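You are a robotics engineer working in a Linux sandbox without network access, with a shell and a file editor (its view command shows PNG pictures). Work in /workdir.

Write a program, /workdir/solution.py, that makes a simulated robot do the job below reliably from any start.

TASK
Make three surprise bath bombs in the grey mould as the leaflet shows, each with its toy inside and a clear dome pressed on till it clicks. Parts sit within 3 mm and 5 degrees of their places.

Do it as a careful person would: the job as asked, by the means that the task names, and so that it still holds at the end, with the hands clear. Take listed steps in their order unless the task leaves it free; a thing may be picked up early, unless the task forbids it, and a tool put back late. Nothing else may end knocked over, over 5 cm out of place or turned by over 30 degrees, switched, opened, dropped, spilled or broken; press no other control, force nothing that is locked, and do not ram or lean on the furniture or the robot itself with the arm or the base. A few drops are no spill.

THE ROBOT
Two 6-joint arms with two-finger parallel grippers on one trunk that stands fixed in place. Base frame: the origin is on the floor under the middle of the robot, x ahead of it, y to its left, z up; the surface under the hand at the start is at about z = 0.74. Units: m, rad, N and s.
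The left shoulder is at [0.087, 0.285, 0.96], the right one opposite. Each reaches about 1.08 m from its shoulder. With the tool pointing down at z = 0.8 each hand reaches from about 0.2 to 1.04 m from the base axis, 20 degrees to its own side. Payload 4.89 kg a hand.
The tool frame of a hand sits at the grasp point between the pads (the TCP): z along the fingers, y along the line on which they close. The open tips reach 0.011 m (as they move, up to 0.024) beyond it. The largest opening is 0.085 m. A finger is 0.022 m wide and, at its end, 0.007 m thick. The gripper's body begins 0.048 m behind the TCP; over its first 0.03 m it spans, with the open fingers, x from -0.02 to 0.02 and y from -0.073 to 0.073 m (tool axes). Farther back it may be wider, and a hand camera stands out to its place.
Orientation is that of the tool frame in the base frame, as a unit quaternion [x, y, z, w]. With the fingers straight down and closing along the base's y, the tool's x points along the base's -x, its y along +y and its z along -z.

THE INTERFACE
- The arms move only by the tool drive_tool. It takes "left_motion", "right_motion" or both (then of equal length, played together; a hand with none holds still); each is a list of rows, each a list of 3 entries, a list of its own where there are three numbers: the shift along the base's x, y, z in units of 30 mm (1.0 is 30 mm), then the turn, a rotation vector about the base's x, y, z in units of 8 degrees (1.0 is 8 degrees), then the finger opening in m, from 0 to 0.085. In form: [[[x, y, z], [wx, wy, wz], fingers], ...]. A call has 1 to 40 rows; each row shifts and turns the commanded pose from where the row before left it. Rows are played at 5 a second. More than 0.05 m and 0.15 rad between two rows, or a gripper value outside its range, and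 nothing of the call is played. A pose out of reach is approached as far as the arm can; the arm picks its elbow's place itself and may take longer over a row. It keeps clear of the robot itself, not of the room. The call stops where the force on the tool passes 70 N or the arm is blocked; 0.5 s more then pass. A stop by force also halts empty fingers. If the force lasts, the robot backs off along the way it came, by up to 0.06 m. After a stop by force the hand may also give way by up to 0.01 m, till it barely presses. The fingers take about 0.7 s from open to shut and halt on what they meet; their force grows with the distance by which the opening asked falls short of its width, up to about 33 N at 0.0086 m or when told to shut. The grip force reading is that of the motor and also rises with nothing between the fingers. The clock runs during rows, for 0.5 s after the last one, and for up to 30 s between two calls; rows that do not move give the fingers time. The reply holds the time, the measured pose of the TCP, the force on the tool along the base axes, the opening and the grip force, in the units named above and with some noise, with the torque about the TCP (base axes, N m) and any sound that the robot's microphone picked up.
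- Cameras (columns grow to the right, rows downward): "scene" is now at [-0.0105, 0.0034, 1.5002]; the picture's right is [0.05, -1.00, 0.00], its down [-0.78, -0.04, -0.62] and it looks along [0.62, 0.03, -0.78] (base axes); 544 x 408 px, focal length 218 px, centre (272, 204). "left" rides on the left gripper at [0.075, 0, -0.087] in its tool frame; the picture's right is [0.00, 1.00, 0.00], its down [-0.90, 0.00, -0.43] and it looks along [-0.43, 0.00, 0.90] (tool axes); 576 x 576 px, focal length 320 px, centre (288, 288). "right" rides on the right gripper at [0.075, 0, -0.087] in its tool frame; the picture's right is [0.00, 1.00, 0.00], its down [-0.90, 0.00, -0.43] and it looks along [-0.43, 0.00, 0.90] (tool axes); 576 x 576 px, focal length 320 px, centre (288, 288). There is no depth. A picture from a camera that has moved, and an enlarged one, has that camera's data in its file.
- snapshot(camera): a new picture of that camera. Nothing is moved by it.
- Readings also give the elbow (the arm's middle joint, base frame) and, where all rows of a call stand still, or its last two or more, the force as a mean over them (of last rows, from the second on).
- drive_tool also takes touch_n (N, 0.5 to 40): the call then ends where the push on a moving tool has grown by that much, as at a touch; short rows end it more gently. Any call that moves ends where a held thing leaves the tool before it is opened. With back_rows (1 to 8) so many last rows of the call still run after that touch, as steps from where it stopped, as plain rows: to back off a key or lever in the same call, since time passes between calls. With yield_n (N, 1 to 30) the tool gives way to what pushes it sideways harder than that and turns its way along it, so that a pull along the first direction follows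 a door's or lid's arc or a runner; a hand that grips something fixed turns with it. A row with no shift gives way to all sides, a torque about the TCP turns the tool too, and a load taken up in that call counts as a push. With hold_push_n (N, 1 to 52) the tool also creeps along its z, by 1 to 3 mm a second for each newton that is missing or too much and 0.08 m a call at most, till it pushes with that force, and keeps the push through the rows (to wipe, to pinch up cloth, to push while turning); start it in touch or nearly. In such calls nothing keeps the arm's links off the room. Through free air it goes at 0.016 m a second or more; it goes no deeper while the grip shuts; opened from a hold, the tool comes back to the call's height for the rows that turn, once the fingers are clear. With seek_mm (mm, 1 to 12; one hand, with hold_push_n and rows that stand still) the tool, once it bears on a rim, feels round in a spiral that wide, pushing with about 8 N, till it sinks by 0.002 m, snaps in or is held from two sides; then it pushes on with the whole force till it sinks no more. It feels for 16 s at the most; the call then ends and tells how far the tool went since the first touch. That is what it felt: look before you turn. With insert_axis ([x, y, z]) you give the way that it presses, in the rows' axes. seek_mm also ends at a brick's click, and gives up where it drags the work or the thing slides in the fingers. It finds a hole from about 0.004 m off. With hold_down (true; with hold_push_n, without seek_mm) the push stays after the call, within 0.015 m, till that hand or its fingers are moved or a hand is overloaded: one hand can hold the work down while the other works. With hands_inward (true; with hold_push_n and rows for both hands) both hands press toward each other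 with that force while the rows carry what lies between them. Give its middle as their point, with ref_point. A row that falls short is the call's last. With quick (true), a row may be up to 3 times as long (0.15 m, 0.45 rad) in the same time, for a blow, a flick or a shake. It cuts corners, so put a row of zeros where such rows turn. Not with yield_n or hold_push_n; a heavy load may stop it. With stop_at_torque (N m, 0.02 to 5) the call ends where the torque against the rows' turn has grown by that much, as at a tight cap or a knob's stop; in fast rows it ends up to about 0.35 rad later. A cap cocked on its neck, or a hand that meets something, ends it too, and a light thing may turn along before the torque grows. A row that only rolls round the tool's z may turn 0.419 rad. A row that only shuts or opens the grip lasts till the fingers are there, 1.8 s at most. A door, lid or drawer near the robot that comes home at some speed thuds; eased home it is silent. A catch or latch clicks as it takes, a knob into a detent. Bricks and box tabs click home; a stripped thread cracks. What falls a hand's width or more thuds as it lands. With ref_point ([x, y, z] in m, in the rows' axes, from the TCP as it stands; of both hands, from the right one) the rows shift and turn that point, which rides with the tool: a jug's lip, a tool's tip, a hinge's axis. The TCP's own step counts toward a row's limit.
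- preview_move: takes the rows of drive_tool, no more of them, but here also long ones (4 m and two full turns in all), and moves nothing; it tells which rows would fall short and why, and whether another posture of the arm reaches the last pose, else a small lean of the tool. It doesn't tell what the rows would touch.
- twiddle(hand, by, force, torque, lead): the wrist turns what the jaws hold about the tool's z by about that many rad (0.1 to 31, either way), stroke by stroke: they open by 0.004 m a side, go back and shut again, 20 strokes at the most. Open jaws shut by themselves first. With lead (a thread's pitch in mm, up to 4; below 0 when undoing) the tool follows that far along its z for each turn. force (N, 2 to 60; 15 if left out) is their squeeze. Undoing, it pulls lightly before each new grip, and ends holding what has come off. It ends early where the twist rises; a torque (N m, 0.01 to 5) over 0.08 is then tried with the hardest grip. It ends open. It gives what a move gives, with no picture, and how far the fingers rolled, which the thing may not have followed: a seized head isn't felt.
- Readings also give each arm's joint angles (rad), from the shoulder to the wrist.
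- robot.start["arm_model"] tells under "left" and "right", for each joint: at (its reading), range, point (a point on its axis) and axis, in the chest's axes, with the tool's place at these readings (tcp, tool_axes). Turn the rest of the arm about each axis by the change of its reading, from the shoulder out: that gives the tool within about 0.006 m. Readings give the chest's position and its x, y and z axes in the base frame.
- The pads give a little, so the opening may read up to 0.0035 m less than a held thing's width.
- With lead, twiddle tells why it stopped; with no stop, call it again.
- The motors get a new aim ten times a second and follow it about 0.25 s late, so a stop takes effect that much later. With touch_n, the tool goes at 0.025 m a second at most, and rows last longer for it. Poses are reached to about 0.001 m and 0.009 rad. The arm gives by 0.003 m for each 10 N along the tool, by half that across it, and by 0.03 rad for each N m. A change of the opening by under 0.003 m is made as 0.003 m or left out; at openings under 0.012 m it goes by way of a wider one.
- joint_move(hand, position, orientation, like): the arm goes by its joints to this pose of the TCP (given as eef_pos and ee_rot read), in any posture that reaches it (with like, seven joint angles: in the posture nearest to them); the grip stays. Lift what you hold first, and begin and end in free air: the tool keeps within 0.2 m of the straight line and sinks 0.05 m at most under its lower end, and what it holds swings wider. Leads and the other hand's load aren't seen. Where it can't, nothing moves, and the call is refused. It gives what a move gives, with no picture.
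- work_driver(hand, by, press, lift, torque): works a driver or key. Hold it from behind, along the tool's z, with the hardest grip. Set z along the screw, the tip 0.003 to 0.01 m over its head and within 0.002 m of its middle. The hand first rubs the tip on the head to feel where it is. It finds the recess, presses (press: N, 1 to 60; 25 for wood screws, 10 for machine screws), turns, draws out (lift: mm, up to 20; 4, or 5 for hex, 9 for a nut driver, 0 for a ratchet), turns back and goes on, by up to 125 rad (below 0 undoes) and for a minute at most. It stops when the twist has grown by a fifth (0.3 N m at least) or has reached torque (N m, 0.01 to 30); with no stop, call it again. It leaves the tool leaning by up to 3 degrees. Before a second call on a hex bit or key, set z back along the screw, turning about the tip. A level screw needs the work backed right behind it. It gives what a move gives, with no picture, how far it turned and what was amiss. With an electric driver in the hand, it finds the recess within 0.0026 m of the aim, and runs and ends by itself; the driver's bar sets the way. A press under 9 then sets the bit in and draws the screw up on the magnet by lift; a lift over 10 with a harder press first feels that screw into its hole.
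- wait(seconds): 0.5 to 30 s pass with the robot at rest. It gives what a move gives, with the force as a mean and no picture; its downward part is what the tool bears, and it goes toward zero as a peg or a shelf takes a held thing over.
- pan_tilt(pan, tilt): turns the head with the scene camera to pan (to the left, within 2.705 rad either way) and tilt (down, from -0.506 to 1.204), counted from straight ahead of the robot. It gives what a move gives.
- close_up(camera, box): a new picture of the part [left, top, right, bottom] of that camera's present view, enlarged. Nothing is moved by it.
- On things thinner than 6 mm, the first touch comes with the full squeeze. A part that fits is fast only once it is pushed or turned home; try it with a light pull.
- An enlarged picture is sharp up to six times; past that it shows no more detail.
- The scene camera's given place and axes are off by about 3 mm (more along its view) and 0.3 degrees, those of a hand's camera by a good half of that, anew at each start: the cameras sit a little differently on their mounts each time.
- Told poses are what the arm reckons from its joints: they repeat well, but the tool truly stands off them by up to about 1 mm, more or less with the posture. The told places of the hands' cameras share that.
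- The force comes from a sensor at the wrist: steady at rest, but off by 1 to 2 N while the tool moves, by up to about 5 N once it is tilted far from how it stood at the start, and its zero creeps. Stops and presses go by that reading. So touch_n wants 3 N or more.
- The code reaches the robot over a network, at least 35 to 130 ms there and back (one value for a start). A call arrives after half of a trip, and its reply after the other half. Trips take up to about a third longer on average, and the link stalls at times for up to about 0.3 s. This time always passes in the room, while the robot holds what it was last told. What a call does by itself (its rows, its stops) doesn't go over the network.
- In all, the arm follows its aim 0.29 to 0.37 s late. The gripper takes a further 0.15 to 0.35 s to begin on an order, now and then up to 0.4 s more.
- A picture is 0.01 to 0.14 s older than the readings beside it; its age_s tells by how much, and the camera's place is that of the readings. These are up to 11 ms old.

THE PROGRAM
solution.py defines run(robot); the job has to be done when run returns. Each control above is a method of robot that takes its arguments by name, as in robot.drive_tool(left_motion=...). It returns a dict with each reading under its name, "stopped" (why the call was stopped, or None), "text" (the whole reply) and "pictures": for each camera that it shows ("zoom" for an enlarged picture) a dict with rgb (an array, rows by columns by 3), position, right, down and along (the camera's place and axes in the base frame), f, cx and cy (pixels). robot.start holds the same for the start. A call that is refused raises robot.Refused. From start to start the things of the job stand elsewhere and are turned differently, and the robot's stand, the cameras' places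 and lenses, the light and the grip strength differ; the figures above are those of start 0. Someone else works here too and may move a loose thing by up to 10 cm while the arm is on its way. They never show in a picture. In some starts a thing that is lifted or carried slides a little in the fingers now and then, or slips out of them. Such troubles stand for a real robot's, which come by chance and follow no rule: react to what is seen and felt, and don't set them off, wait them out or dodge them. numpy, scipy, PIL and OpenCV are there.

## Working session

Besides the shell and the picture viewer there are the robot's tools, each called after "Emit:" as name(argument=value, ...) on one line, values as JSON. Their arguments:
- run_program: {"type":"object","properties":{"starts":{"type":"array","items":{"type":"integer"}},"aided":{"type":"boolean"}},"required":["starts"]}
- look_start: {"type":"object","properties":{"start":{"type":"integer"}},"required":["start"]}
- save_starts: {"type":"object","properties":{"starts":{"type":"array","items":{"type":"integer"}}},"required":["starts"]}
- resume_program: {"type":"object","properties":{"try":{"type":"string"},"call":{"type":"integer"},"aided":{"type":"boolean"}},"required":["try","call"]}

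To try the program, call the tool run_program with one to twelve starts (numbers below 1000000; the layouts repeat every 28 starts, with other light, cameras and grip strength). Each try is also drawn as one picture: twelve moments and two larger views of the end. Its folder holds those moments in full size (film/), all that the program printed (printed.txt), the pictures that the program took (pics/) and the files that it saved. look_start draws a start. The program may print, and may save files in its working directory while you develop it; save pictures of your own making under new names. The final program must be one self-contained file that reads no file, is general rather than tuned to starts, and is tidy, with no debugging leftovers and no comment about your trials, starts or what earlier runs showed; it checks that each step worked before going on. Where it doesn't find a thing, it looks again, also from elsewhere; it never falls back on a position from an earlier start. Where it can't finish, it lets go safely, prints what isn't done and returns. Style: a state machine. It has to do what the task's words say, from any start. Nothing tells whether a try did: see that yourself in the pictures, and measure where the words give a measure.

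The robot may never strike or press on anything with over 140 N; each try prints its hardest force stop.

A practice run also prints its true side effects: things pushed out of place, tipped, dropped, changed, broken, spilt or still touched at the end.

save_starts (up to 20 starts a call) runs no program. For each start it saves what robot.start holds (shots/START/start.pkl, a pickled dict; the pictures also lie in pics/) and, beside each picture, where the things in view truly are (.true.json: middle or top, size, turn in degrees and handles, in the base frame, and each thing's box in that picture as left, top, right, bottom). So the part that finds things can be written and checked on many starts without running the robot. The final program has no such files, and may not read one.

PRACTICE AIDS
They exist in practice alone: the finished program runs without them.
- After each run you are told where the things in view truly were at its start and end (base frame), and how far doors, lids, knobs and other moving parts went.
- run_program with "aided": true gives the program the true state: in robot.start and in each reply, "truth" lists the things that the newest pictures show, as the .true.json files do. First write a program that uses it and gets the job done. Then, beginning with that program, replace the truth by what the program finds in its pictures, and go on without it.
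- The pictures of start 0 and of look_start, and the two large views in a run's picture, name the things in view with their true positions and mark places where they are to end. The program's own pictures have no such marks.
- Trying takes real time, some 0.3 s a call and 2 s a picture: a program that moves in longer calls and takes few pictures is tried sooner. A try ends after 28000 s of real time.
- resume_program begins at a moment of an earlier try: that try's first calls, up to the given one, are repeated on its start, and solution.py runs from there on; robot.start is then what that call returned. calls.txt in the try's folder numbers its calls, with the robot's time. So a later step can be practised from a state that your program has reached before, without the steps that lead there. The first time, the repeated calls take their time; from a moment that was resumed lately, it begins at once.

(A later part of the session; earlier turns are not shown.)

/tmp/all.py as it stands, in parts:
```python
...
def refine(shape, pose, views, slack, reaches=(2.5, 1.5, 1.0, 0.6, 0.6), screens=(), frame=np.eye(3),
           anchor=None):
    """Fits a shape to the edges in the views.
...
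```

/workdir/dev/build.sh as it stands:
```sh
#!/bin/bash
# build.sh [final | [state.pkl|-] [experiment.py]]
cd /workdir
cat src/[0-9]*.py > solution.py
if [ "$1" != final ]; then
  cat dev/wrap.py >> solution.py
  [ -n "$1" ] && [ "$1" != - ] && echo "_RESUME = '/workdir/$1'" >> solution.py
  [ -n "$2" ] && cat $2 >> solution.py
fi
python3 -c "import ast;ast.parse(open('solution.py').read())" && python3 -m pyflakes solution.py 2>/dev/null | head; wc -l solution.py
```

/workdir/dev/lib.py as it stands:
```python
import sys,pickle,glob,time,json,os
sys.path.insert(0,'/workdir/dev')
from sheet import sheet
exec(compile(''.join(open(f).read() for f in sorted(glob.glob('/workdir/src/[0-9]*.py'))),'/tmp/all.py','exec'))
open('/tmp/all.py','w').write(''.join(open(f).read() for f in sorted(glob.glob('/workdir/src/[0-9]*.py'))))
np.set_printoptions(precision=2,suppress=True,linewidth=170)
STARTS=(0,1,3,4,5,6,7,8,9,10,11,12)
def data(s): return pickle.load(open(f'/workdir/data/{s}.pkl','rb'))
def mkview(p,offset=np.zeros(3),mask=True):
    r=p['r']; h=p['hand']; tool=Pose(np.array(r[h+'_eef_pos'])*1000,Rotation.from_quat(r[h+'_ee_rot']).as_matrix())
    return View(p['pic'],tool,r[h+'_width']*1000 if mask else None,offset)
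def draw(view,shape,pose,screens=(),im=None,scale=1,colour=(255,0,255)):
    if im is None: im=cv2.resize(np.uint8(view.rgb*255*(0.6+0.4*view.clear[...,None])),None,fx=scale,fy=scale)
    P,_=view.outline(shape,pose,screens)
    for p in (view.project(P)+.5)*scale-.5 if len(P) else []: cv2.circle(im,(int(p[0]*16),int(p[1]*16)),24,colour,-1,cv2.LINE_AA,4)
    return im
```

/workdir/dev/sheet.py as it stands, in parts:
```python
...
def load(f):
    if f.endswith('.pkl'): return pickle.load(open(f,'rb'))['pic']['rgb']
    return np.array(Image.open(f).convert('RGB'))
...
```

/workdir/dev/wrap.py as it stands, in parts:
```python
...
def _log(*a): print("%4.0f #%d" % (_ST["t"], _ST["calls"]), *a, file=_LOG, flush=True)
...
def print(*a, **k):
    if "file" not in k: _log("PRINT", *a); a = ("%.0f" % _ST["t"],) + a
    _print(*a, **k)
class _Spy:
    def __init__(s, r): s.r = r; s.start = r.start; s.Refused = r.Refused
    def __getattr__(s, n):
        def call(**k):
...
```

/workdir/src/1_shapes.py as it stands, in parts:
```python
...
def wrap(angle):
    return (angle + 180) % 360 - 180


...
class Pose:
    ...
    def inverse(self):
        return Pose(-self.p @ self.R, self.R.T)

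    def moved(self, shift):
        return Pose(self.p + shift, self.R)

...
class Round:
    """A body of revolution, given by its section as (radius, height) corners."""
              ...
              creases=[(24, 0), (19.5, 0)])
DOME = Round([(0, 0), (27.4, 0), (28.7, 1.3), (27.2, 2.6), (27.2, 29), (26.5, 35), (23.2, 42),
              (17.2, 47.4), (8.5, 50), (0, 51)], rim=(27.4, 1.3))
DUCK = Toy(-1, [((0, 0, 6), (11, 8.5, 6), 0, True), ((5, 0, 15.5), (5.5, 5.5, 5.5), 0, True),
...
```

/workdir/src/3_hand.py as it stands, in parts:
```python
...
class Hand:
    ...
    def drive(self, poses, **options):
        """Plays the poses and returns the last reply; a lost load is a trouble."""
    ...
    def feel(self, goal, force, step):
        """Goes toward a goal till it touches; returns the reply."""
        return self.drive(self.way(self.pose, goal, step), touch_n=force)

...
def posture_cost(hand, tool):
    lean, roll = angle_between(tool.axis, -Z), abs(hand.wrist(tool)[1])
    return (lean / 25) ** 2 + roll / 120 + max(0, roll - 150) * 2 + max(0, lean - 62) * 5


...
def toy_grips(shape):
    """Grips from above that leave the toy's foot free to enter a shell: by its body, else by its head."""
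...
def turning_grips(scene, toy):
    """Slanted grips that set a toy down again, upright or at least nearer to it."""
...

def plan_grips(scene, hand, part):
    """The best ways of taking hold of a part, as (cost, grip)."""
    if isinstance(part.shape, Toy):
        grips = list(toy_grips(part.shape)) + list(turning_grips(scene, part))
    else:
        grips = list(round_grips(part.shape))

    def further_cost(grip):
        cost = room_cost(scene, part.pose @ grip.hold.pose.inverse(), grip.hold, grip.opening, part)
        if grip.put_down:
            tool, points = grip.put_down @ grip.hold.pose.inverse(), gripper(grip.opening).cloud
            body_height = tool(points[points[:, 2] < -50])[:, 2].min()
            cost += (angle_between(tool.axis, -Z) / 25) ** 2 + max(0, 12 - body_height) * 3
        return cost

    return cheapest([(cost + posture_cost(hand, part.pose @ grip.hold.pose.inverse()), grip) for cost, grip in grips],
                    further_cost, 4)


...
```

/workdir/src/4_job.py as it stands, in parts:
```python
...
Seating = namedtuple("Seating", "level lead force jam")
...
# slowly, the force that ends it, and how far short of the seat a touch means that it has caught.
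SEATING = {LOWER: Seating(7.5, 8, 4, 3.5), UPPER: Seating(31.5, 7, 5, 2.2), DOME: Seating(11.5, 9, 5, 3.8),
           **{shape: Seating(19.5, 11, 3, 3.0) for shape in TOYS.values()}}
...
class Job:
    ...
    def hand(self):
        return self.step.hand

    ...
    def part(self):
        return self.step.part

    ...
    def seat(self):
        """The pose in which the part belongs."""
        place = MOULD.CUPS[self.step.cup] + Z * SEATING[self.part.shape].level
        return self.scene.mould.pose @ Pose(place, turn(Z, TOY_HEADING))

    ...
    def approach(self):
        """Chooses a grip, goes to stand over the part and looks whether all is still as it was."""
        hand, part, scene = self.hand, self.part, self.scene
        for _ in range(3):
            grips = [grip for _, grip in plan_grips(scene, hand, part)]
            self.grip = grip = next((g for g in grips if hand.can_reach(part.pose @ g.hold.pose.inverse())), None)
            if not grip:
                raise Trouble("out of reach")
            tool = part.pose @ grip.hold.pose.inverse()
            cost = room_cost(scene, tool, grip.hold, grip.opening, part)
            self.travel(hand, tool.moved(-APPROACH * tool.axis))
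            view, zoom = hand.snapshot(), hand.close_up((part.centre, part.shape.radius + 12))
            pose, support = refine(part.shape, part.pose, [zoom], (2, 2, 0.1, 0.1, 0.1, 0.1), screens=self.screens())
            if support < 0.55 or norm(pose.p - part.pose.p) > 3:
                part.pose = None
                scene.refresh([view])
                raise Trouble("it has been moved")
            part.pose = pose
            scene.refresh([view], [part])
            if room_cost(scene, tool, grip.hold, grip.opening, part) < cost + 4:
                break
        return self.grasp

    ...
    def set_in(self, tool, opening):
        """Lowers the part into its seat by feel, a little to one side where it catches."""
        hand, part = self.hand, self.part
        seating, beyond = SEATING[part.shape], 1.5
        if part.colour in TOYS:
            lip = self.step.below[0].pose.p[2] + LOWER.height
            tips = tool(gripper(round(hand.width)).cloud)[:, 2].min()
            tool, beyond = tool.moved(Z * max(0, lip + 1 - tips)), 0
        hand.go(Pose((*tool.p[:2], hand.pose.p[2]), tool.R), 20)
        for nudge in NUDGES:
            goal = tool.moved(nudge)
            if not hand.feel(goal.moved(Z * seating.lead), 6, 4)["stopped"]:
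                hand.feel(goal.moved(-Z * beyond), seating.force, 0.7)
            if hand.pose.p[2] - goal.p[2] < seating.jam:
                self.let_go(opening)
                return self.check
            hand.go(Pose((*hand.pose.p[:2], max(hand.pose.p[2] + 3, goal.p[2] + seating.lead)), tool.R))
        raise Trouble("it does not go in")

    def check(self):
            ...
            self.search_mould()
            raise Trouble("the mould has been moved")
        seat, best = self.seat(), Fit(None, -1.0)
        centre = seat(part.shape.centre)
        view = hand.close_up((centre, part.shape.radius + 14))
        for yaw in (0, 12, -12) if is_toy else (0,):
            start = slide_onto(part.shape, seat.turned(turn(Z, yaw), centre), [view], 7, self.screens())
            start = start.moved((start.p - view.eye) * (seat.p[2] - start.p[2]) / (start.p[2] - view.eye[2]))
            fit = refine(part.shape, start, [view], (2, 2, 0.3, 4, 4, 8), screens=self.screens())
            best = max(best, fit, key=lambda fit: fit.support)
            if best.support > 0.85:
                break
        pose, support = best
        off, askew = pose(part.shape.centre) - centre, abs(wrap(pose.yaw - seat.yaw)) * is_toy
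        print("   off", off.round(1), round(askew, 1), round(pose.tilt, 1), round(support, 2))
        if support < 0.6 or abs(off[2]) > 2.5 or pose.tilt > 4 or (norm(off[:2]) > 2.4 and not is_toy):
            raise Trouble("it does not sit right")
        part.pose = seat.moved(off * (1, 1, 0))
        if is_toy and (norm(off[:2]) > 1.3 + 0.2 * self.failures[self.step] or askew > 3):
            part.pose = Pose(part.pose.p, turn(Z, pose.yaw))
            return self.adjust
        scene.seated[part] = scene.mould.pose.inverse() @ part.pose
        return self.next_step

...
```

View /tmp/a.png

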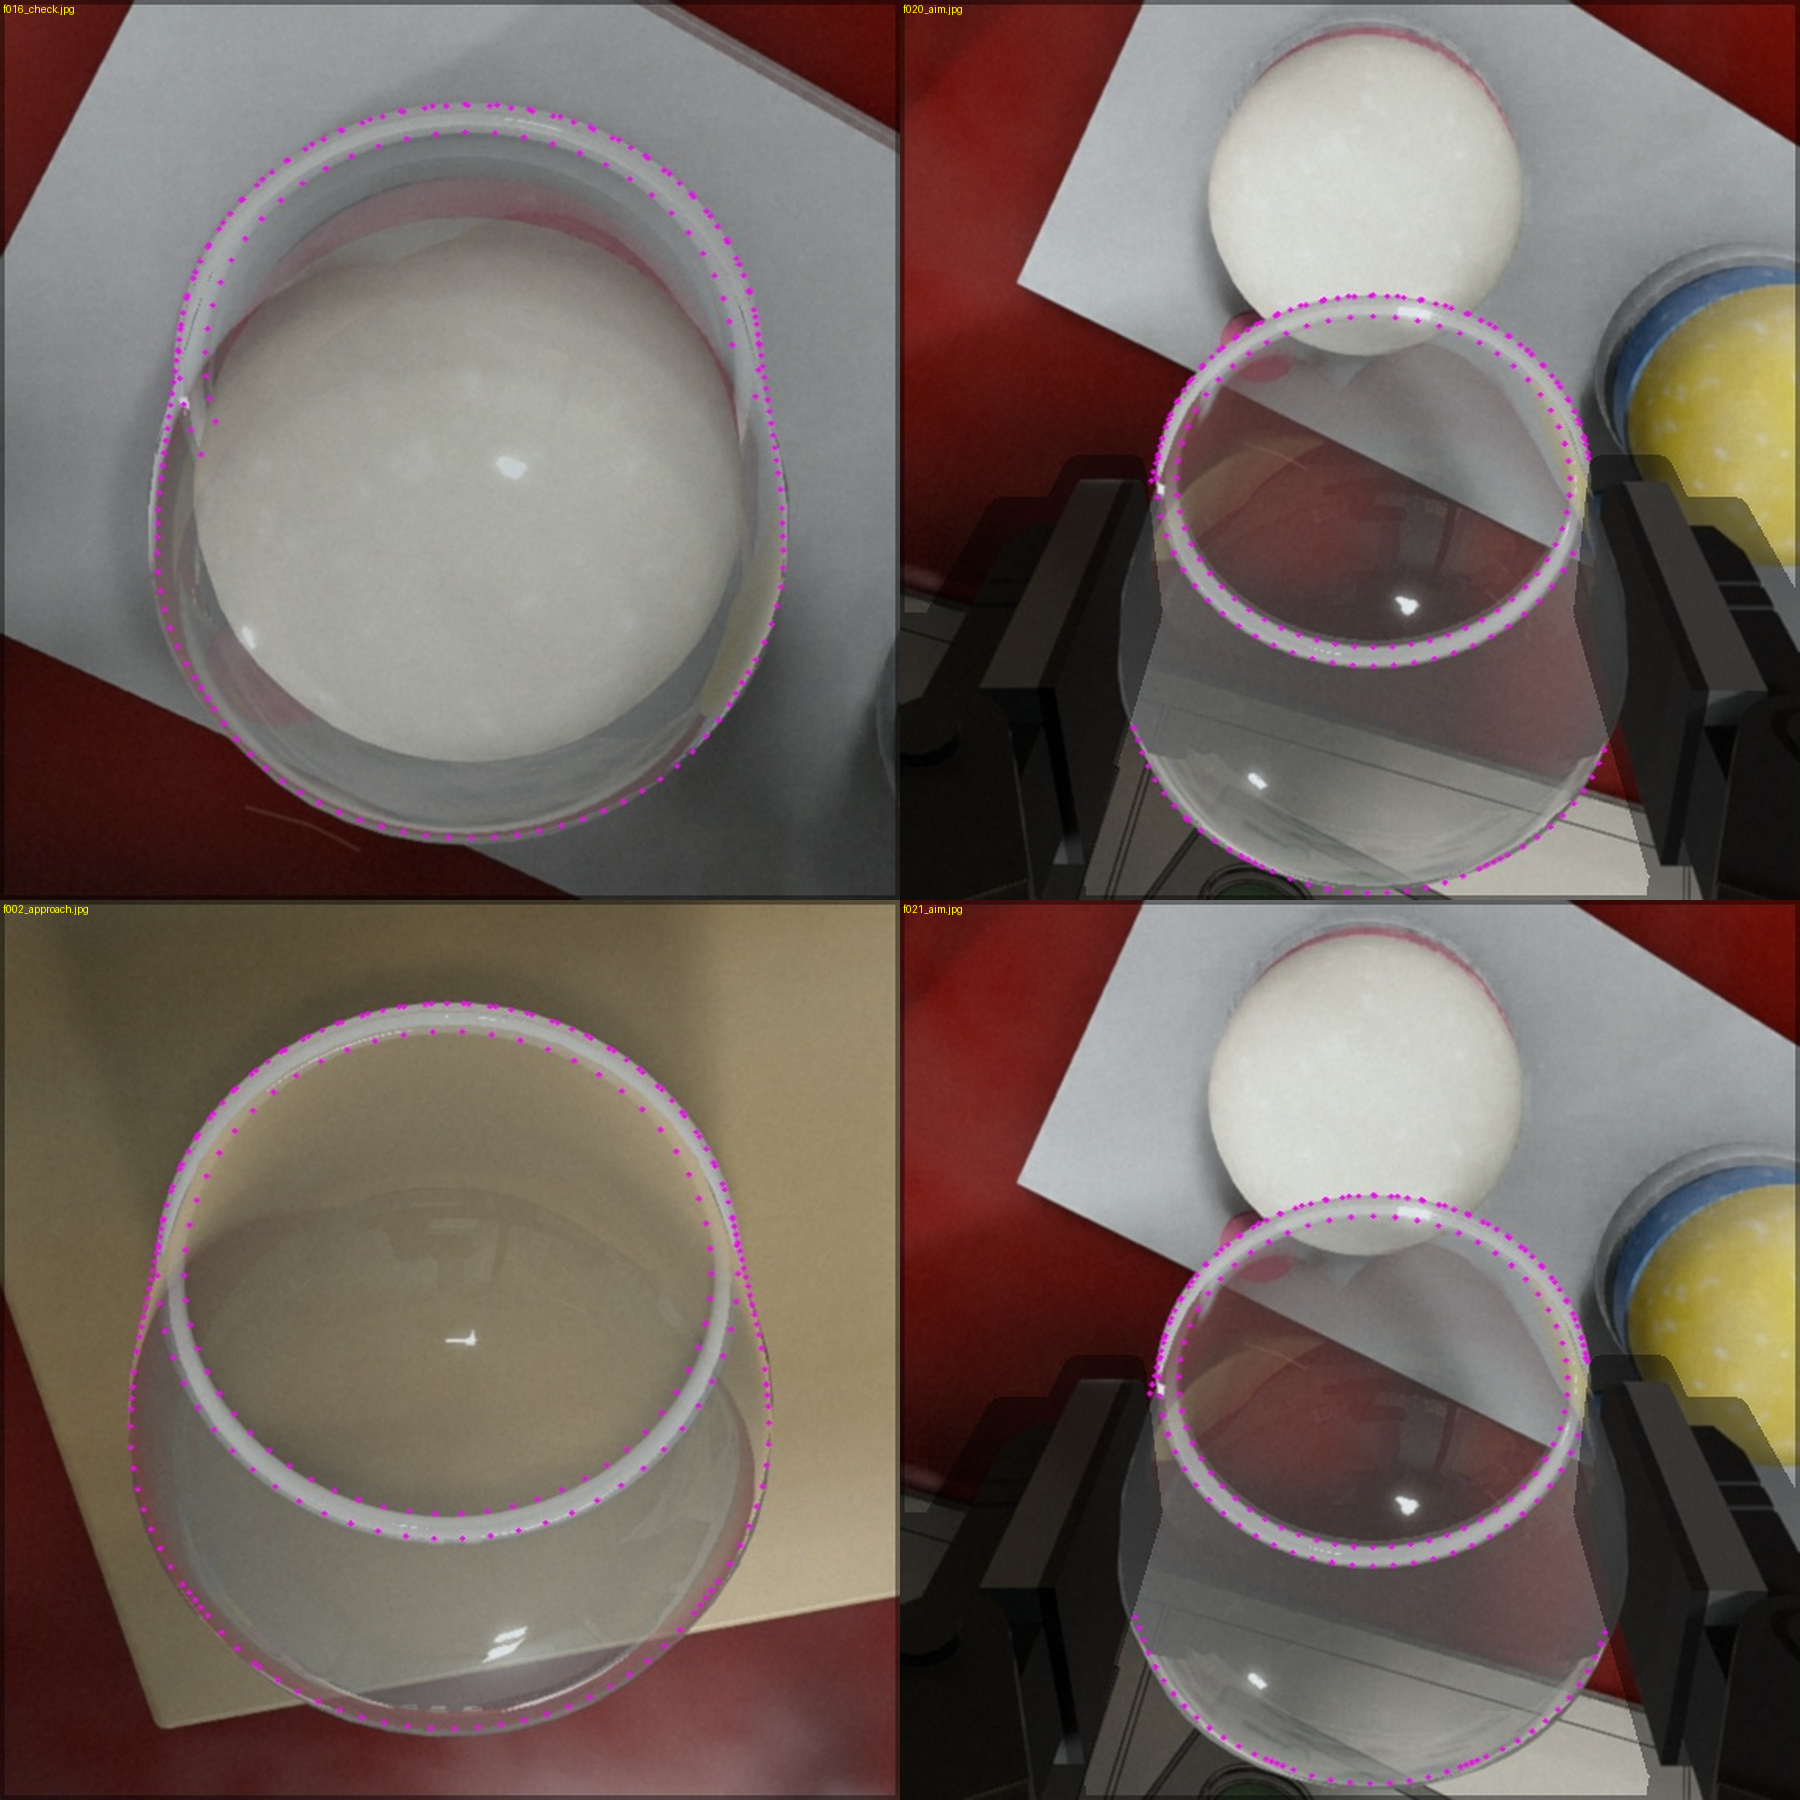

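```bash
cd /workdir/dev; python3 t_dome.py; cat t_round.py; ls ../runs/021_start7/pics | head; ls ../runs/021_start7/pics | wc -l; cat ../runs/021_start7/pics/$(ls ../runs/021_start7/pics | grep json | sed -n 4p)
```

```text
dome z0 r26 F: 0.27 (640); z0 r26 S: 0.15 (639); z0 r26 N: 0.01 (179); z0 r28 S: 0.17 (625); z0 r28 N: 0.12 (1603); z3 r26 N: 0.02 (443); z3 r28 F: 0.07 (640); z3 r28 S: -0.03 (381); z6 r28 S: 0.16 (103); z9 r28 S: 0.09 (89); z12 r28 S: -0.02 (103); z15 r28 S: -0.16 (93); z18 r28 S: -0.17 (99); z21 r28 S: 0.02 (96); z24 r28 S: 0.07 (97); z27 r28 S: 0.12 (96); z30 r28 S: 0.14 (184); z33 r26 S: 0.18 (90); z36 r26 F: 0.23 (237); z36 r26 S: 0.07 (554); z39 r24 F: 0.44 (80); z42 r24 F: 0.18 (693);
lower z12 r14 F: 0.21 (557); z12 r14 S: 0.04 (307); z12 r22 N: -0.03 (288); z12 r24 N: 0.02 (55); z15 r24 S: -0.07 (179); z15 r24 N: 0.01 (669); z18 r24 S: -0.04 (106); z21 r24 S: 0.01 (104); z24 r24 F: -0.02 (1459); z24 r24 S: 0.01 (1340); z24 r24 N: 0.03 (560); z27 r14 F: -0.04 (560); z27 r14 S: -0.02 (560); z27 r14 N: -0.00 (560);
upper z0 r24 S: -0.01 (387); z0 r24 N: -0.01 (1397); z3 r24 S: -0.00 (106); z6 r24 S: -0.01 (98); z9 r24 S: -0.03 (605); z12 r22 F: -0.03 (346); z12 r22 S: -0.10 (172); z12 r24 S: -0.05 (54); z15 r20 F: 0.07 (49); z15 r22 F: -0.03 (478);
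from lib import *
OFF=pickle.load(open('/workdir/data/off.pkl','rb')); rng=np.random.default_rng(0); ims=[]; names=[]
for s in STARTS:
    D=data(s); E={}
    for p in D['pics']:
        t=p['thing']
        if p['tag']=='close' and 'toy' not in t['name']:
            sh=LOWER if 'lower' in t['name'] else UPPER if 'upper' in t['name'] else DOME
            v=mkview(p,OFF[s,p['hand']]); c=np.array(t['centre'])*1000; t0=time.time()
            f=measure_round(Thing('x',sh),Pose(c-sh.centre+rng.normal(0,2,3)),[v],10)
            e=f.pose(sh.centre)-c
            E.setdefault(t['name'][:5],[]).append('%5.1f %4.1f %4.1f t%2d/%2d s%.2f'%(*e,f.pose.tilt,t['tilt'],f.support))
            if f.support<0.8 or t['tilt']>5 or s==0: ims.append(draw(v,sh,f.pose)); names.append('%d %s %.2f'%(s,t['name'],f.support))
    for k,v in E.items(): print('%2d'%s,k,' | '.join(v))
sheet(ims[:24],6,300,names=names)
372_zoom.json
372_zoom.png
375_zoom.json
375_zoom.png
377_zoom.json
377_zoom.png
380_right.json
380_right.png
381_zoom.json
381_zoom.png
150
{"position": [0.6326, -0.4261, 0.9219], "right": [0.2454, 0.9695, 0.0022], "down": [0.873, -0.2219, 0.4343], "along": [0.4215, -0.1047, -0.9008], "f": 319.7, "cx": 288.0, "cy": 288.0, "age_s": 0.035}Traceback (most recent call last):
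  File "/workdir/dev/t_dome.py", line 21, in <module>
    print([t['size'] for t in data(0)['things']])
           ~^^^^^^^^
KeyError: 'size'
```

```bash
cd /workdir; cat > /tmp/e.py <<'EOF'
import sys; sys.path.insert(0,'dev'); from sub import sub
sub('1_shapes.py',("""DOME = Round([(0, 0), (27.4, 0), (28.7, 1.3), (27.2, 2.6), (27.2, 29), (26.5, 35), (23.2, 42),
              (17.2, 47.4), (8.5, 50), (0, 51)], rim=(27.4, 1.3))""",
"""DOME = Round([(0, 0), (27.55, 0), (28.85, 1.3), (27.35, 2.6), (27.35, 29), (26.7, 35.1), (23.4, 42.2),
              (17.3, 47.7), (8.5, 50.2), (0, 51)], rim=(27.55, 1.3))"""))
sub('4_job.py',("DOME: Seating(11.5, 9, 5, 3.8)","DOME: Seating(12.7, 8, 4, 1.6)"),
("""                hand.feel(goal.moved(-Z * beyond), seating.force, 0.7)
""","""                hand.feel(goal.moved(-Z * beyond), seating.force, 0.7)
            if part.shape is DOME and seating.jam < hand.pose.p[2] - goal.p[2] < seating.lead:
                hand.drive([hand.pose], hold_push_n=8, seek_mm=3)
"""),
("""            fit = refine(part.shape, start, [view], (2, 2, 0.3, 4, 4, 8), screens=self.screens())""",
"""            fit = refine(part.shape, start, [view], (2, 2, 1.5 if part.shape is DOME else 0.3, 4, 4, 8),
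                         screens=self.screens())"""),
("abs(off[2]) > 2.5 or pose.tilt > 4","abs(off[2]) > 3 or pose.tilt > 4"),
)
EOF
python3 /tmp/e.py; dev/build.sh
```

```text
1603 solution.py
```

Emit:
run_program(starts=[1,5,8,11], aided=true)

```text
start 1: the program ran to its end; ended at 718 s after 360 calls; force stops 0; side effects: none; picture: runs/023_start1/film.png
truly, at the start (base frame, m): three cup mould middle [0.62, 0.031, 0.749], turned -89.0 degrees; lower shell middle [0.615, 0.338, 0.761], turned 45.0 degrees; tiny toy duck middle [0.472, -0.181, 0.758], turned -75.0 degrees; upper shell middle [0.498, 0.17, 0.752], turned -124.0 degrees; lower shell middle [0.483, 0.428, 0.761], turned -14.0 degrees; tiny toy fish middle [0.635, -0.13, 0.758], turned 127.0 degrees; upper shell middle [0.599, 0.226, 0.759], turned -75.0 degrees; lower shell middle [0.486, 0.306, 0.761], turned 150.0 degrees; tiny toy frog middle [0.475, -0.314, 0.758], turned 104.0 degrees; upper shell middle [0.636, 0.424, 0.759], turned -114.0 degrees; mould dome middle [0.46, -0.117, 0.769], turned 102.0 degrees; mould dome middle [0.635, -0.239, 0.773], turned 163.0 degrees; mould dome middle [0.61, -0.343, 0.773], turned -90.0 degrees; shell board middle [0.565, 0.338, 0.744], turned -90.0 degrees; kitchen scale tare button middle [0.717, 0.44, 0.759], slid to -0.0 (shut 0.0, open 0.002); toy and dome board middle [0.57, -0.255, 0.744], turned -90.0 degrees
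truly, at the end (base frame, m): three cup mould middle [0.616, 0.033, 0.749], turned -90.0 degrees; lower shell middle [0.622, 0.114, 0.761], turned 31.0 degrees; upper shell middle [0.622, 0.114, 0.783], turned -78.0 degrees; lower shell middle [0.623, 0.034, 0.761], turned -58.0 degrees; upper shell middle [0.622, 0.033, 0.783], turned -103.0 degrees; lower shell middle [0.622, -0.046, 0.761], turned 121.0 degrees; upper shell middle [0.622, -0.047, 0.783], turned -157.0 degrees; mould dome middle [0.623, -0.047, 0.777], turned 105.0 degrees; mould dome middle [0.622, 0.033, 0.777], turned -170.0 degrees; shell board middle [0.565, 0.338, 0.744], turned -90.0 degrees; toy and dome board middle [0.57, -0.255, 0.744], turned -90.0 degrees; measuring jug middle [0.765, -0.375, 0.812], turned -90.0 degrees
truly, parts that move: kitchen scale tare button slides from 0 (shut) to 2 (open) mm: -0 at the start, -0 to -0 on the way, -0 at the end; lamp head turns from 0 (shut) to 45 (open) degrees: 0.2 at the start, 0.2 to 0.2 on the way, 0.2 at the end
99    off [ 0.2 -0.3 -0. ] 0.0 0.3 0.96
149    off [ 0.1 -0.   0.1] 0.0 0.4 0.96
197    off [ 0.2 -0.1  0. ] 0.0 0.2 0.93
251    off [-0.2  0.5  0.1] 0.5 0.4 0.99
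299    off [-0.1 -1.4 -0. ] 0.8 0.5 0.99
324    off [-0.  -1.1 -0. ] 0.2 0.4 0.99
373    off [-0.   0.4  0. ] 0.5 0.4 0.99
423    off [ 0.5 -0.7  0. ] 0.0 1.2 0.95
466    off [-0.5 -0.2 -0. ] 0.0 1.0 1.0
512    off [ 0.1 -0.1  0.1] 0.0 0.8 1.0
566    off [ 0.4 -0.3  0.6] 0.0 0.5 0.93
642    off [-0.2  0.   0.9] 0.0 0.6 0.92
701    off [ 0.4 -0.   0.9] 0.0 0.6 0.93
718 All three bath bombs are made.
real 486 s

start 5: the program ran to its end; ended at 943 s after 442 calls; force stops 0; side effects: none; picture: runs/023_start5/film.png
truly, at the start (base frame, m): three cup mould middle [0.664, 0.051, 0.749], turned -123.0 degrees; lower shell middle [0.584, 0.248, 0.761], turned -96.0 degrees; tiny toy duck middle [0.557, -0.192, 0.758], turned 164.0 degrees; upper shell middle [0.732, 0.35, 0.759], turned 61.0 degrees; lower shell middle [0.603, 0.417, 0.761], turned -88.0 degrees; tiny toy fish middle [0.619, -0.264, 0.758], turned 4.0 degrees; upper shell middle [0.699, 0.25, 0.759], turned -88.0 degrees; lower shell middle [0.587, 0.346, 0.761], turned -146.0 degrees; tiny toy frog middle [0.65, -0.356, 0.758], turned -75.0 degrees; upper shell middle [0.693, 0.42, 0.759], turned -88.0 degrees; mould dome middle [0.638, -0.17, 0.773], turned -45.0 degrees; mould dome middle [0.694, -0.263, 0.773], turned -87.0 degrees; mould dome middle [0.735, -0.342, 0.773], turned 62.0 degrees; shell board middle [0.651, 0.334, 0.744], turned -88.0 degrees; toy and dome board middle [0.654, -0.265, 0.744], turned -87.0 degrees; kitchen scale tare button middle [0.817, 0.44, 0.759], slid to -0.0 (shut 0.0, open 0.002)
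truly, at the end (base frame, m): three cup mould middle [0.664, 0.052, 0.749], turned -123.0 degrees; lower shell middle [0.712, 0.116, 0.761], turned -119.0 degrees; upper shell middle [0.713, 0.115, 0.783], turned 44.0 degrees; lower shell middle [0.668, 0.048, 0.761], turned -136.0 degrees; tiny toy fish middle [0.589, 0.079, 0.75], turned 30.0 degrees; upper shell middle [0.699, 0.25, 0.759], turned -88.0 degrees; lower shell middle [0.626, -0.018, 0.761], turned 177.0 degrees; tiny toy frog middle [0.568, -0.089, 0.75], turned 30.0 degrees; upper shell middle [0.693, 0.42, 0.759], turned -88.0 degrees; mould dome middle [0.713, 0.115, 0.777], turned -21.0 degrees; mould dome middle [0.694, -0.263, 0.773], turned -87.0 degrees; shell board middle [0.651, 0.334, 0.744], turned -88.0 degrees; toy and dome board middle [0.654, -0.265, 0.744], turned -87.0 degrees
truly, parts that move: kitchen scale tare button slides from 0 (shut) to 2 (open) mm: -0 at the start, -0 to -0 on the way, -0 at the end
103    off [-0.4 -0.1  0.1] 0.0 0.5 0.97
153    off [-0.4 -0.4  0.1] 0.0 0.3 0.95
166 green lower shell: it has been moved
218    off [ 0.8 -0.1  0.1] 0.0 0.4 0.96
274    off [-2.8  0.6  0.1] 3.5 0.3 0.97
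299    off [-0.2  0.2  0. ] 0.4 0.1 0.98
336 fish: the hand was held up
386 fish: the hand was held up
437 fish: the hand was held up
488 fish: the hand was held up
539 fish: the hand was held up
590 frog: the hand was held up
642 frog: the hand was held up
695 frog: the hand was held up
747 frog: the hand was held up
798 frog: the hand was held up
865    off [ 0.7 -2.   0.1] 0.0 1.6 0.96
924    off [0.3 0.2 0.9] 0.0 0.8 0.92
942 Not done: fish, frog, yellow upper shell, purple upper shell, dome for the blue cup, dome for the green cup
real 593 s

start 8: the program ran to its end; ended at 715 s after 359 calls; force stops 0; side effects: none; picture: runs/023_start8/film.png
truly, at the start (base frame, m): three cup mould middle [0.527, 0.053, 0.749], turned -98.0 degrees; lower shell middle [0.51, 0.266, 0.761], turned -94.0 degrees; tiny toy duck middle [0.457, -0.343, 0.75], turned 69.0 degrees; upper shell middle [0.585, 0.349, 0.759], turned -30.0 degrees; lower shell middle [0.503, 0.433, 0.761], turned -180.0 degrees; tiny toy fish middle [0.479, -0.234, 0.758], turned 138.0 degrees; upper shell middle [0.6, 0.259, 0.759], turned -94.0 degrees; lower shell middle [0.516, 0.351, 0.761], turned -94.0 degrees; tiny toy frog middle [0.455, -0.121, 0.75], turned -99.0 degrees; upper shell middle [0.583, 0.431, 0.759], turned 111.0 degrees; mould dome middle [0.525, -0.142, 0.773], turned -11.0 degrees; mould dome middle [0.61, -0.255, 0.773], turned -90.0 degrees; mould dome middle [0.594, -0.337, 0.773], turned -177.0 degrees; shell board middle [0.561, 0.347, 0.744], turned -94.0 degrees; toy and dome board middle [0.57, -0.255, 0.744], turned -90.0 degrees; measuring jug middle [0.765, -0.375, 0.812], turned -90.0 degrees
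truly, at the end (base frame, m): three cup mould middle [0.525, 0.051, 0.749], turned -99.0 degrees; lower shell middle [0.543, 0.13, 0.761], turned -91.0 degrees; upper shell middle [0.544, 0.131, 0.783], turned -54.0 degrees; lower shell middle [0.53, 0.05, 0.761], turned 141.0 degrees; upper shell middle [0.53, 0.05, 0.783], turned -118.0 degrees; lower shell middle [0.518, -0.029, 0.761], turned -131.0 degrees; upper shell middle [0.518, -0.029, 0.783], turned 62.0 degrees; mould dome middle [0.543, 0.129, 0.777], turned 11.0 degrees; mould dome middle [0.518, -0.029, 0.777], turned -75.0 degrees; mould dome middle [0.531, 0.05, 0.777], turned -155.0 degrees; shell board middle [0.561, 0.347, 0.744], turned -94.0 degrees; toy and dome board middle [0.57, -0.255, 0.744], turned -90.0 degrees; measuring jug middle [0.765, -0.375, 0.812], turned -90.0 degrees
truly, parts that move: kitchen scale tare button slides from 0 (shut) to 2 (open) mm: -0 at the start, -0 to -0 on the way, -0 at the end
98    off [ 0.7  0.6 -0.1] 0.0 0.1 0.93
146    off [ 0.3  0.  -0.1] 0.0 0.2 0.93
194    off [ 0.5  0.3 -0.1] 0.0 0.1 0.93
249    off [-2.1 -0.   0. ] 5.7 0.6 1.0
276    off [ 0.5 -0.2  0. ] 0.6 0.6 0.97
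325    off [ 0.  -0.6 -0.1] 0.1 0.3 0.97
372    off [-1.2 -0.3  0. ] 1.3 1.0 0.95
420    off [ 1.   0.1 -0.1] 0.0 1.0 0.96
463    off [ 1.  -0.5 -0.1] 0.0 0.6 1.0
509    off [ 0.7 -0.  -0. ] 0.0 0.6 1.0
560    off [ 0.  -0.   0.7] 0.0 0.3 0.91
622    off [0.2 0.3 0.5] 0.0 0.4 0.93
698    off [ 0.  -0.5  0.5] 0.0 0.4 0.91
715 All three bath bombs are made.
real 485 s

start 11: the program ran to its end; ended at 782 s after 399 calls; force stops 0; side effects: none; picture: runs/023_start11/film.png
truly, at the start (base frame, m): three cup mould middle [0.714, -0.009, 0.749], turned -91.0 degrees; lower shell middle [0.593, 0.196, 0.761], turned 79.0 degrees; tiny toy duck middle [0.589, -0.405, 0.758], turned -57.0 degrees; upper shell middle [0.741, 0.276, 0.759], turned -30.0 degrees; lower shell middle [0.625, 0.37, 0.761], turned -90.0 degrees; tiny toy fish middle [0.781, -0.262, 0.75], turned -69.0 degrees; upper shell middle [0.694, 0.182, 0.759], turned 8.0 degrees; lower shell middle [0.574, 0.278, 0.761], turned -69.0 degrees; tiny toy frog middle [0.586, -0.14, 0.75], turned -175.0 degrees; upper shell middle [0.715, 0.37, 0.759], turned -90.0 degrees; mould dome middle [0.656, -0.187, 0.773], turned -6.0 degrees; mould dome middle [0.71, -0.305, 0.773], turned -90.0 degrees; mould dome middle [0.606, -0.328, 0.773], turned -177.0 degrees; toy and dome board middle [0.67, -0.305, 0.744], turned -90.0 degrees; shell board middle [0.67, 0.285, 0.744], turned -90.0 degrees; measuring jug middle [0.865, -0.425, 0.812], turned -90.0 degrees
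truly, at the end (base frame, m): three cup mould middle [0.712, -0.01, 0.749], turned -91.0 degrees; lower shell middle [0.72, 0.071, 0.761], turned 79.0 degrees; upper shell middle [0.72, 0.071, 0.783], turned -44.0 degrees; lower shell middle [0.718, -0.011, 0.761], turned -116.0 degrees; upper shell middle [0.718, -0.01, 0.783], turned 9.0 degrees; lower shell middle [0.717, -0.089, 0.761], turned -99.0 degrees; upper shell middle [0.716, -0.089, 0.783], turned -120.0 degrees; mould dome middle [0.718, -0.01, 0.777], turned 10.0 degrees; mould dome middle [0.717, -0.09, 0.777], turned -62.0 degrees; toy and dome board middle [0.67, -0.305, 0.744], turned -90.0 degrees; shell board middle [0.67, 0.285, 0.744], turned -90.0 degrees
truly, parts that move: kitchen scale tare button slides from 0 (shut) to 2 (open) mm: -0 at the start, -0 to -0 on the way, -0 at the end
95    off [ 0.1 -0.4  0.2] 0.0 0.7 0.99
142    off [-0.3 -1.1  0.2] 0.0 0.8 0.99
190    off [0.2 0.  0.2] 0.0 0.8 0.99
247    off [ 1.  -1.1  0.1] 2.3 0.7 0.98
274    off [-1.1  0.8  0. ] 0.7 0.3 0.99
362    off [-0.5  0.5 -0. ] 1.5 1.4 0.94
385 frog: the grip missed
443    off [0.1 0.6 0. ] 0.3 0.2 0.98
492    off [-0.2 -0.   0.3] 0.0 2.1 0.99
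533    off [-1.4 -1.5  0.4] 0.0 1.7 0.99
579    off [-1.2  0.2  0.4] 0.0 2.2 0.99
648    off [ 0.4 -0.3  0.6] 0.0 0.6 0.93
707    off [0.3 0.2 0.7] 0.0 0.4 0.93
765    off [ 0.3 -0.   0.7] 0.0 0.4 0.93
782 All three bath bombs are made.
real 525 s
```

```bash
cd /workdir; grep -n -A32 "LOCATE fish" runs/023_start5/log.txt | cut -c1-260 | head -50; grep -B12 -A12 "grip missed" runs/023_start11/log.txt | cut -c1-220
```

```text
96: 299 #146 LOCATE fish w 85.1
97- 308 #150    fit f040 Toy [ 619.5 -263.4  746.9] t0.2 y4.3 s0.99 err [ 0.5  0.5 -0.6] true t0 y4.0
98- 308 #150 APPROACH fish w 85.1
99- 313 #154    fit f041 Toy [ 618.7 -263.4  747.5] t0.0 y4.3 s0.96 err [-0.3  0.6 -0. ] true t0 y4.0
100- 313 #154 GRASP fish w 85.1
101- 313 #154    tool [ 618.7 -263.4  779.7] lean 0 roll 2 open 30 width 16 room 0.0 
102- 327 #159 AIM fish w 16.1
103- 334 #161    fit f042 Mould [664.9  51.2 740. ] t0.0 y-123.5 s0.96 err [ 0.9  0.2 -0.2] true t0 y-123.0
104- 334 #162    fit f043 Toy [641.   32.7 812.3] t1.2 y-157.9 s0.95 err [ 0.2 -0.1 -1.2] true t1 y-158.0
105- 334 #162    fit f044 Toy [641.9  33.  813.5] t0.8 y-157.7 s0.94 err [1.  0.2 0. ] true t1 y-158.0
106- 334 #162    fit f045 Round [669.   47.6 747.5] t0.0 y-153.5 s0.93 err [ 1.  -0.4  0.3] true t0 y-136.0
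107- 334 #162 SET_IN fish w 16.1
108- 334 #162    goal [669.   48.1 791.9] lean 0.5 held [-0.   0.7 32.4] planned [ 0.   0.  32.2]
109- 336 #163 PRINT fish: the hand was held up
110- 336 #163 RECOVER fish w 16.1
111- 336 #163 PUT_DOWN fish w 16.1
112- 346 #166    drive [588.5  78.  777.2] F [0.3, 0.6, -0.9] w 16.1  
113- 348 #167    drive [588.5  78.  774.3] F [-0.1, 0.0, -0.3] w 16.1 stopped in row 7 (right hand): the force on the tool changed by as much as was asked; the commanded pose now l 
114: 351 #169 LOCATE fish w 27.9
115- 360 #174    fit f046 Toy [589.   78.1 739.5] t0.2 y30.0 s0.98 err [0.  1.1 0. ] true t0 y30.0
116- 360 #174 APPROACH fish w 85.1
117- 365 #178    fit f047 Toy [588.6  78.3 740. ] t0.0 y30.0 s0.93 err [-0.4  1.3  0.5] true t0 y30.0
118- 365 #178 GRASP fish w 85.1
119- 365 #178    tool [588.6  78.3 772.2] lean 0 roll -3 open 30 width 16 room 0.0 
120- 378 #183 AIM fish w 16.5
121- 385 #185    fit f048 Mould [664.6  51.8 740. ] t0.0 y-123.4 s0.99 err [ 0.6  0.8 -0.2] true t0 y-123.0
122- 385 #186    fit f049 Toy [641.8  35.7 812. ] t1.6 y-157.0 s0.93 err [ 0.  -0.1 -0.5] true t1 y-157.0
123- 385 #186    fit f050 Toy [642.4  35.9 812.7] t1.0 y-157.1 s0.93 err [0.5 0.1 0.2] true t1 y-157.0
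124- 385 #186    fit f051 Round [668.8  48.  747.5] t0.0 y-153.4 s0.91 err [0.8 0.  0.3] true t0 y-136.0
125- 385 #186 SET_IN fish w 16.5
126- 385 #186    goal [669.  48. 791.] lean 0.7 held [-0.  -0.  31.5] planned [ 0.   0.  32.2]
127- 386 #187 PRINT fish: the hand was held up
128- 386 #187 RECOVER fish w 16.5
129- 386 #187 PUT_DOWN fish w 16.5
130- 396 #190    drive [588.4  80.8 776.3] F [0.2, 0.3, -1.0] w 16.5  
131- 399 #191    drive [588.6  81.9 771.2] F [0.3, -0.3, -0.2] w 16.5 stopped in row 10 (right hand): the force on the tool changed by as much as was asked; the commanded pose now  
132: 402 #193 LOCATE fish w 27.9
133- 411 #198    fit f052 Toy [588.6  81.7 739.7] t0.1 y30.0 s0.98 err [0.6 0.7 0.2] true t0 y30.0
134- 411 #198 APPROACH fish w 85.1
135- 416 #202    fit f053 Toy [588.2  81.7 740. ] t0.0 y30.0 s0.94 err [0.2 0.7 0.5] true t0 y30.0
136- 416 #202 GRASP fish w 85.1
137- 416 #202    tool [588.2  81.7 772.2] lean 0 roll -3 open 30 width 16 room 0.0 
138- 429 #207 AIM fish w 16.5
139- 436 #209    fit f054 Mould [664.9  51.5 740. ] t0.0 y-123.5 s0.99 err [ 0.9  0.5 -0.2] true t0 y-123.0
140- 436 #210    fit f055 Toy [640.2  36.7 811.9] t1.1 y-156.7 s0.95 err [ 0.3 -0.1 -0.6] true t1 y-156.0
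141- 436 #210    fit f056 Toy [640.7  37.  812.7] t0.9 y-156.7 s0.94 err [0.8 0.1 0.1] true t1 y-156.0
142- 436 #210    fit f057 Round [669.1  47.7 747.5] t0.0 y-153.5 s0.90 err [ 1.1 -0.3  0.3] true t0 y-136.0
143- 436 #210 SET_IN fish w 16.5
144- 436 #210    goal [668.9  48.2 791. ] lean 0.5 held [ 0.2  0.6 31.5] planned [ 0.   0.  32.2]
145- 437 #211 PRINT fish: the hand was held up
 351 #176    drive [718.9  -8.9 811.2] F [-0.1, 0.4, 0.6] w 23.2  
 355 #177    drive [719.3  -8.8 799.9] F [-0.6, 0.5, 0.3] w 23.2  
 358 #179 CHECK fish w 34.8
 362 #182    fit f046 Mould [713.   -8.7 740. ] t0.0 y-91.1 s1.00 err [-1.   0.3 -0.2] true t0 y-91.0
 362 #183    fit f047 Toy [718.7  -8.4 759.5] t1.4 y-119.6 s0.94 err [-0.5 -0.3 -0. ] true t0 y-119.0
 362 #183 PRINT    off [-0.5  0.5 -0. ] 1.5 1.4 0.94
 362 #183 LOCATE frog w 85.2
 370 #187    fit f048 Toy [ 585.9 -140.   740.3] t0.1 y-174.6 s0.99 err [-0.1 -0.   0.8] true t0 y-175.0
 370 #187 APPROACH frog w 85.2
 374 #191    fit f049 Toy [ 585.9 -140.3  740. ] t0.0 y-174.6 s0.95 err [-0.1 -0.3  0.5] true t0 y-175.0
 374 #191 GRASP frog w 85.2
 374 #191    tool [ 585.9 -140.3  772.2] lean 0 roll -10 open 30 width 16 room 0.0 
 385 #195 PRINT frog: the grip missed
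 385 #195 RECOVER frog w 5.2
 386 #196 LOCATE frog w 5.2
 396 #201    fit f050 Toy [ 585.9 -140.3  740. ] t0.0 y0.0 s0.00 err [-43.1 -29.3   0.5] true t0 y-173.0
 396 #201 LOCATE frog w 85.2
 396 #201 SEARCH frog w 85.2
 408 #207    fit f051 Toy [ 629.5 -110.8  740. ] t0.1 y-172.9 s0.99 err [0.5 0.2 0.5] true t0 y-173.0
 408 #207 APPROACH frog w 85.2
 412 #211    fit f052 Toy [ 629.4 -111.   740. ] t0.0 y-172.9 s0.95 err [0.4 0.  0.5] true t0 y-173.0
 412 #211 GRASP frog w 85.2
 412 #211    tool [ 629.4 -111.   772.2] lean 0 roll -9 open 30 width 16 room 0.0 
 424 #216 AIM frog w 16.0
 427 #218    fit f053 Mould [714.1  -8.6 740. ] t0.0 y-91.1 s1.00 err [ 0.1  0.4 -0.2] true t0 y-91.0
```

View /workdir/runs/023_start5/film.png

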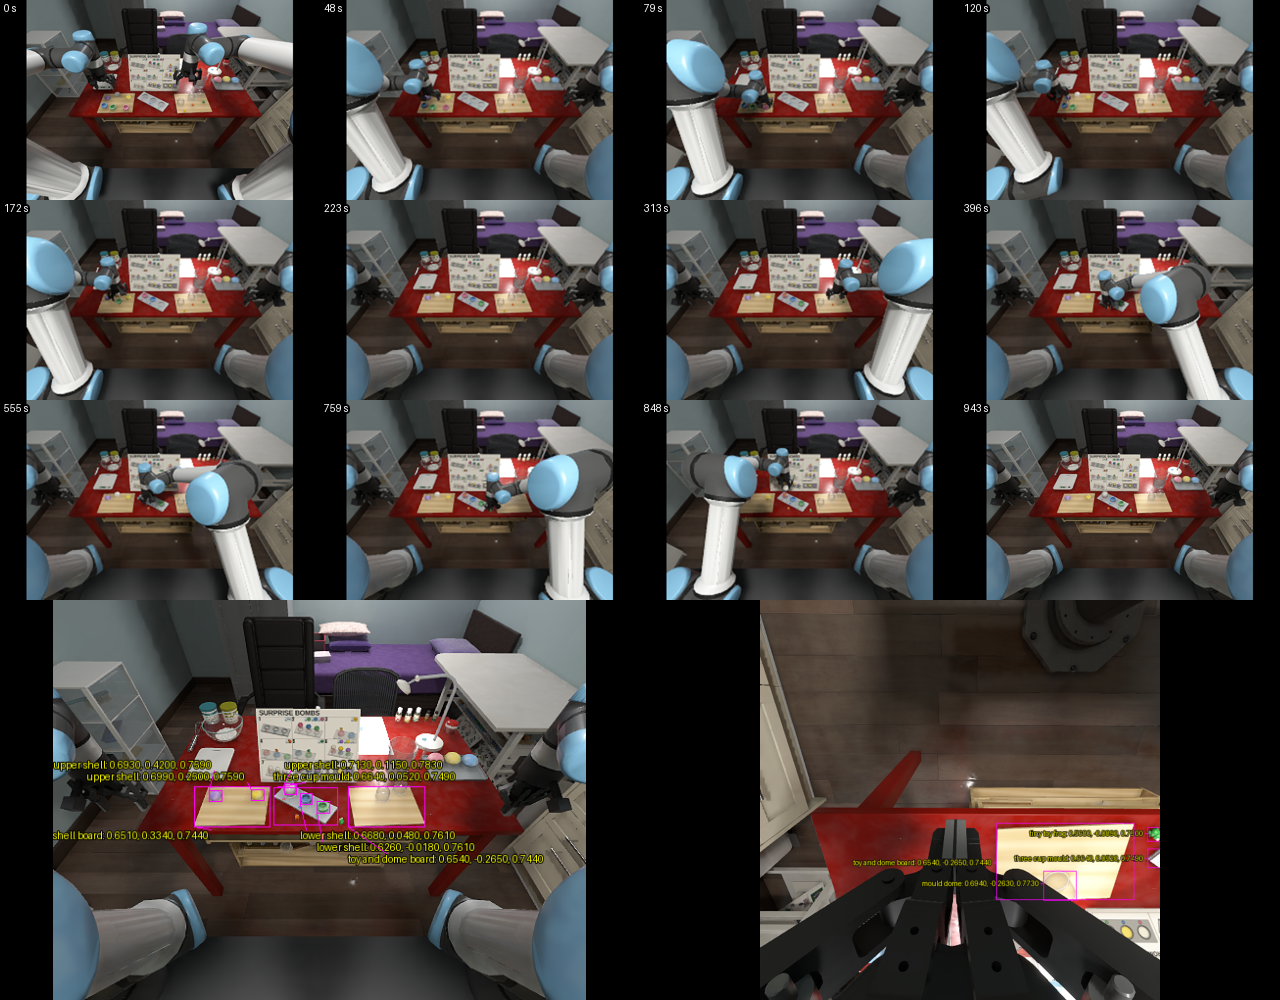

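```bash
cd /workdir; sed -n '158,166p' runs/023_start5/calls.txt | cut -c1-500; head -5 runs/023_start5/calls.txt | cut -c1-300; python3 - <<'EOF'
import pickle,glob
s=pickle.load(open(sorted(glob.glob('/workdir/shots/*/start.pkl'))[0],'rb'))
print(s['arm_model']['right']['range'], s['arm_model']['left']['range'])
EOF
```

```text
158 325.5 s drive_tool
159 327.4 s drive_tool
160 334.5 s drive_tool
161 334.6 s snapshot
162 334.8 s close_up
163 335.9 s drive_tool
164 336.1 s preview_move
165 343.2 s drive_tool
166 345.6 s drive_tool
1 1.6 s drive_tool
2 1.7 s snapshot
3 3.8 s drive_tool
4 3.9 s snapshot
5 15.8 s drive_tool
[[-2.96706, 2.96706], [-1.65806, 1.95477], [0.0, 0.0], [0.03491, 2.86234], [-1.15192, 4.76475], [-2.96706, 2.96706], [-3.05433, 3.05433]] [[-2.96706, 2.96706], [-1.65806, 1.95477], [0.0, 0.0], [0.03491, 2.86234], [-1.15192, 4.76475], [-2.96706, 2.96706], [-3.05433, 3.05433]]
```

```bash
cd /workdir; cat > /tmp/e.py <<'EOF'
import sys; sys.path.insert(0,'dev'); from sub import sub
sub('3_hand.py',('''def plan_grips(scene, hand, part):
    """The best ways of taking hold of a part, as (cost, grip)."""
    if isinstance(part.shape, Toy):
        grips = list(toy_grips(part.shape)) + list(turning_grips(scene, part))
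''','''def plan_grips(scene, hand, part, seat):
    """The best ways of taking hold of a part that belongs in the seat, as (cost, grip)."""
    if isinstance(part.shape, Toy):
        grips = [(cost + posture_cost(hand, seat @ grip.hold.pose.inverse()), grip)
                 for cost, grip in toy_grips(part.shape)] + list(turning_grips(scene, part))
'''))
sub('4_job.py',("plan_grips(scene, hand, part)]","plan_grips(scene, hand, part, self.seat())]"),("> 2.4 and not is_toy","> 2.8 and not is_toy"))
sub('dev/wrap.py',("""    if "file" not in k: _log("PRINT", *a); a = ("%.0f" % _ST["t"],) + a
""","""    if "file" not in k:
        _log("PRINT", *a)
        if str(a[0]).startswith("   "): return
        a = ("%.0f" % _ST["t"],) + a
"""))
EOF
python3 /tmp/e.py; dev/build.sh
```

```text
1607 solution.py
```

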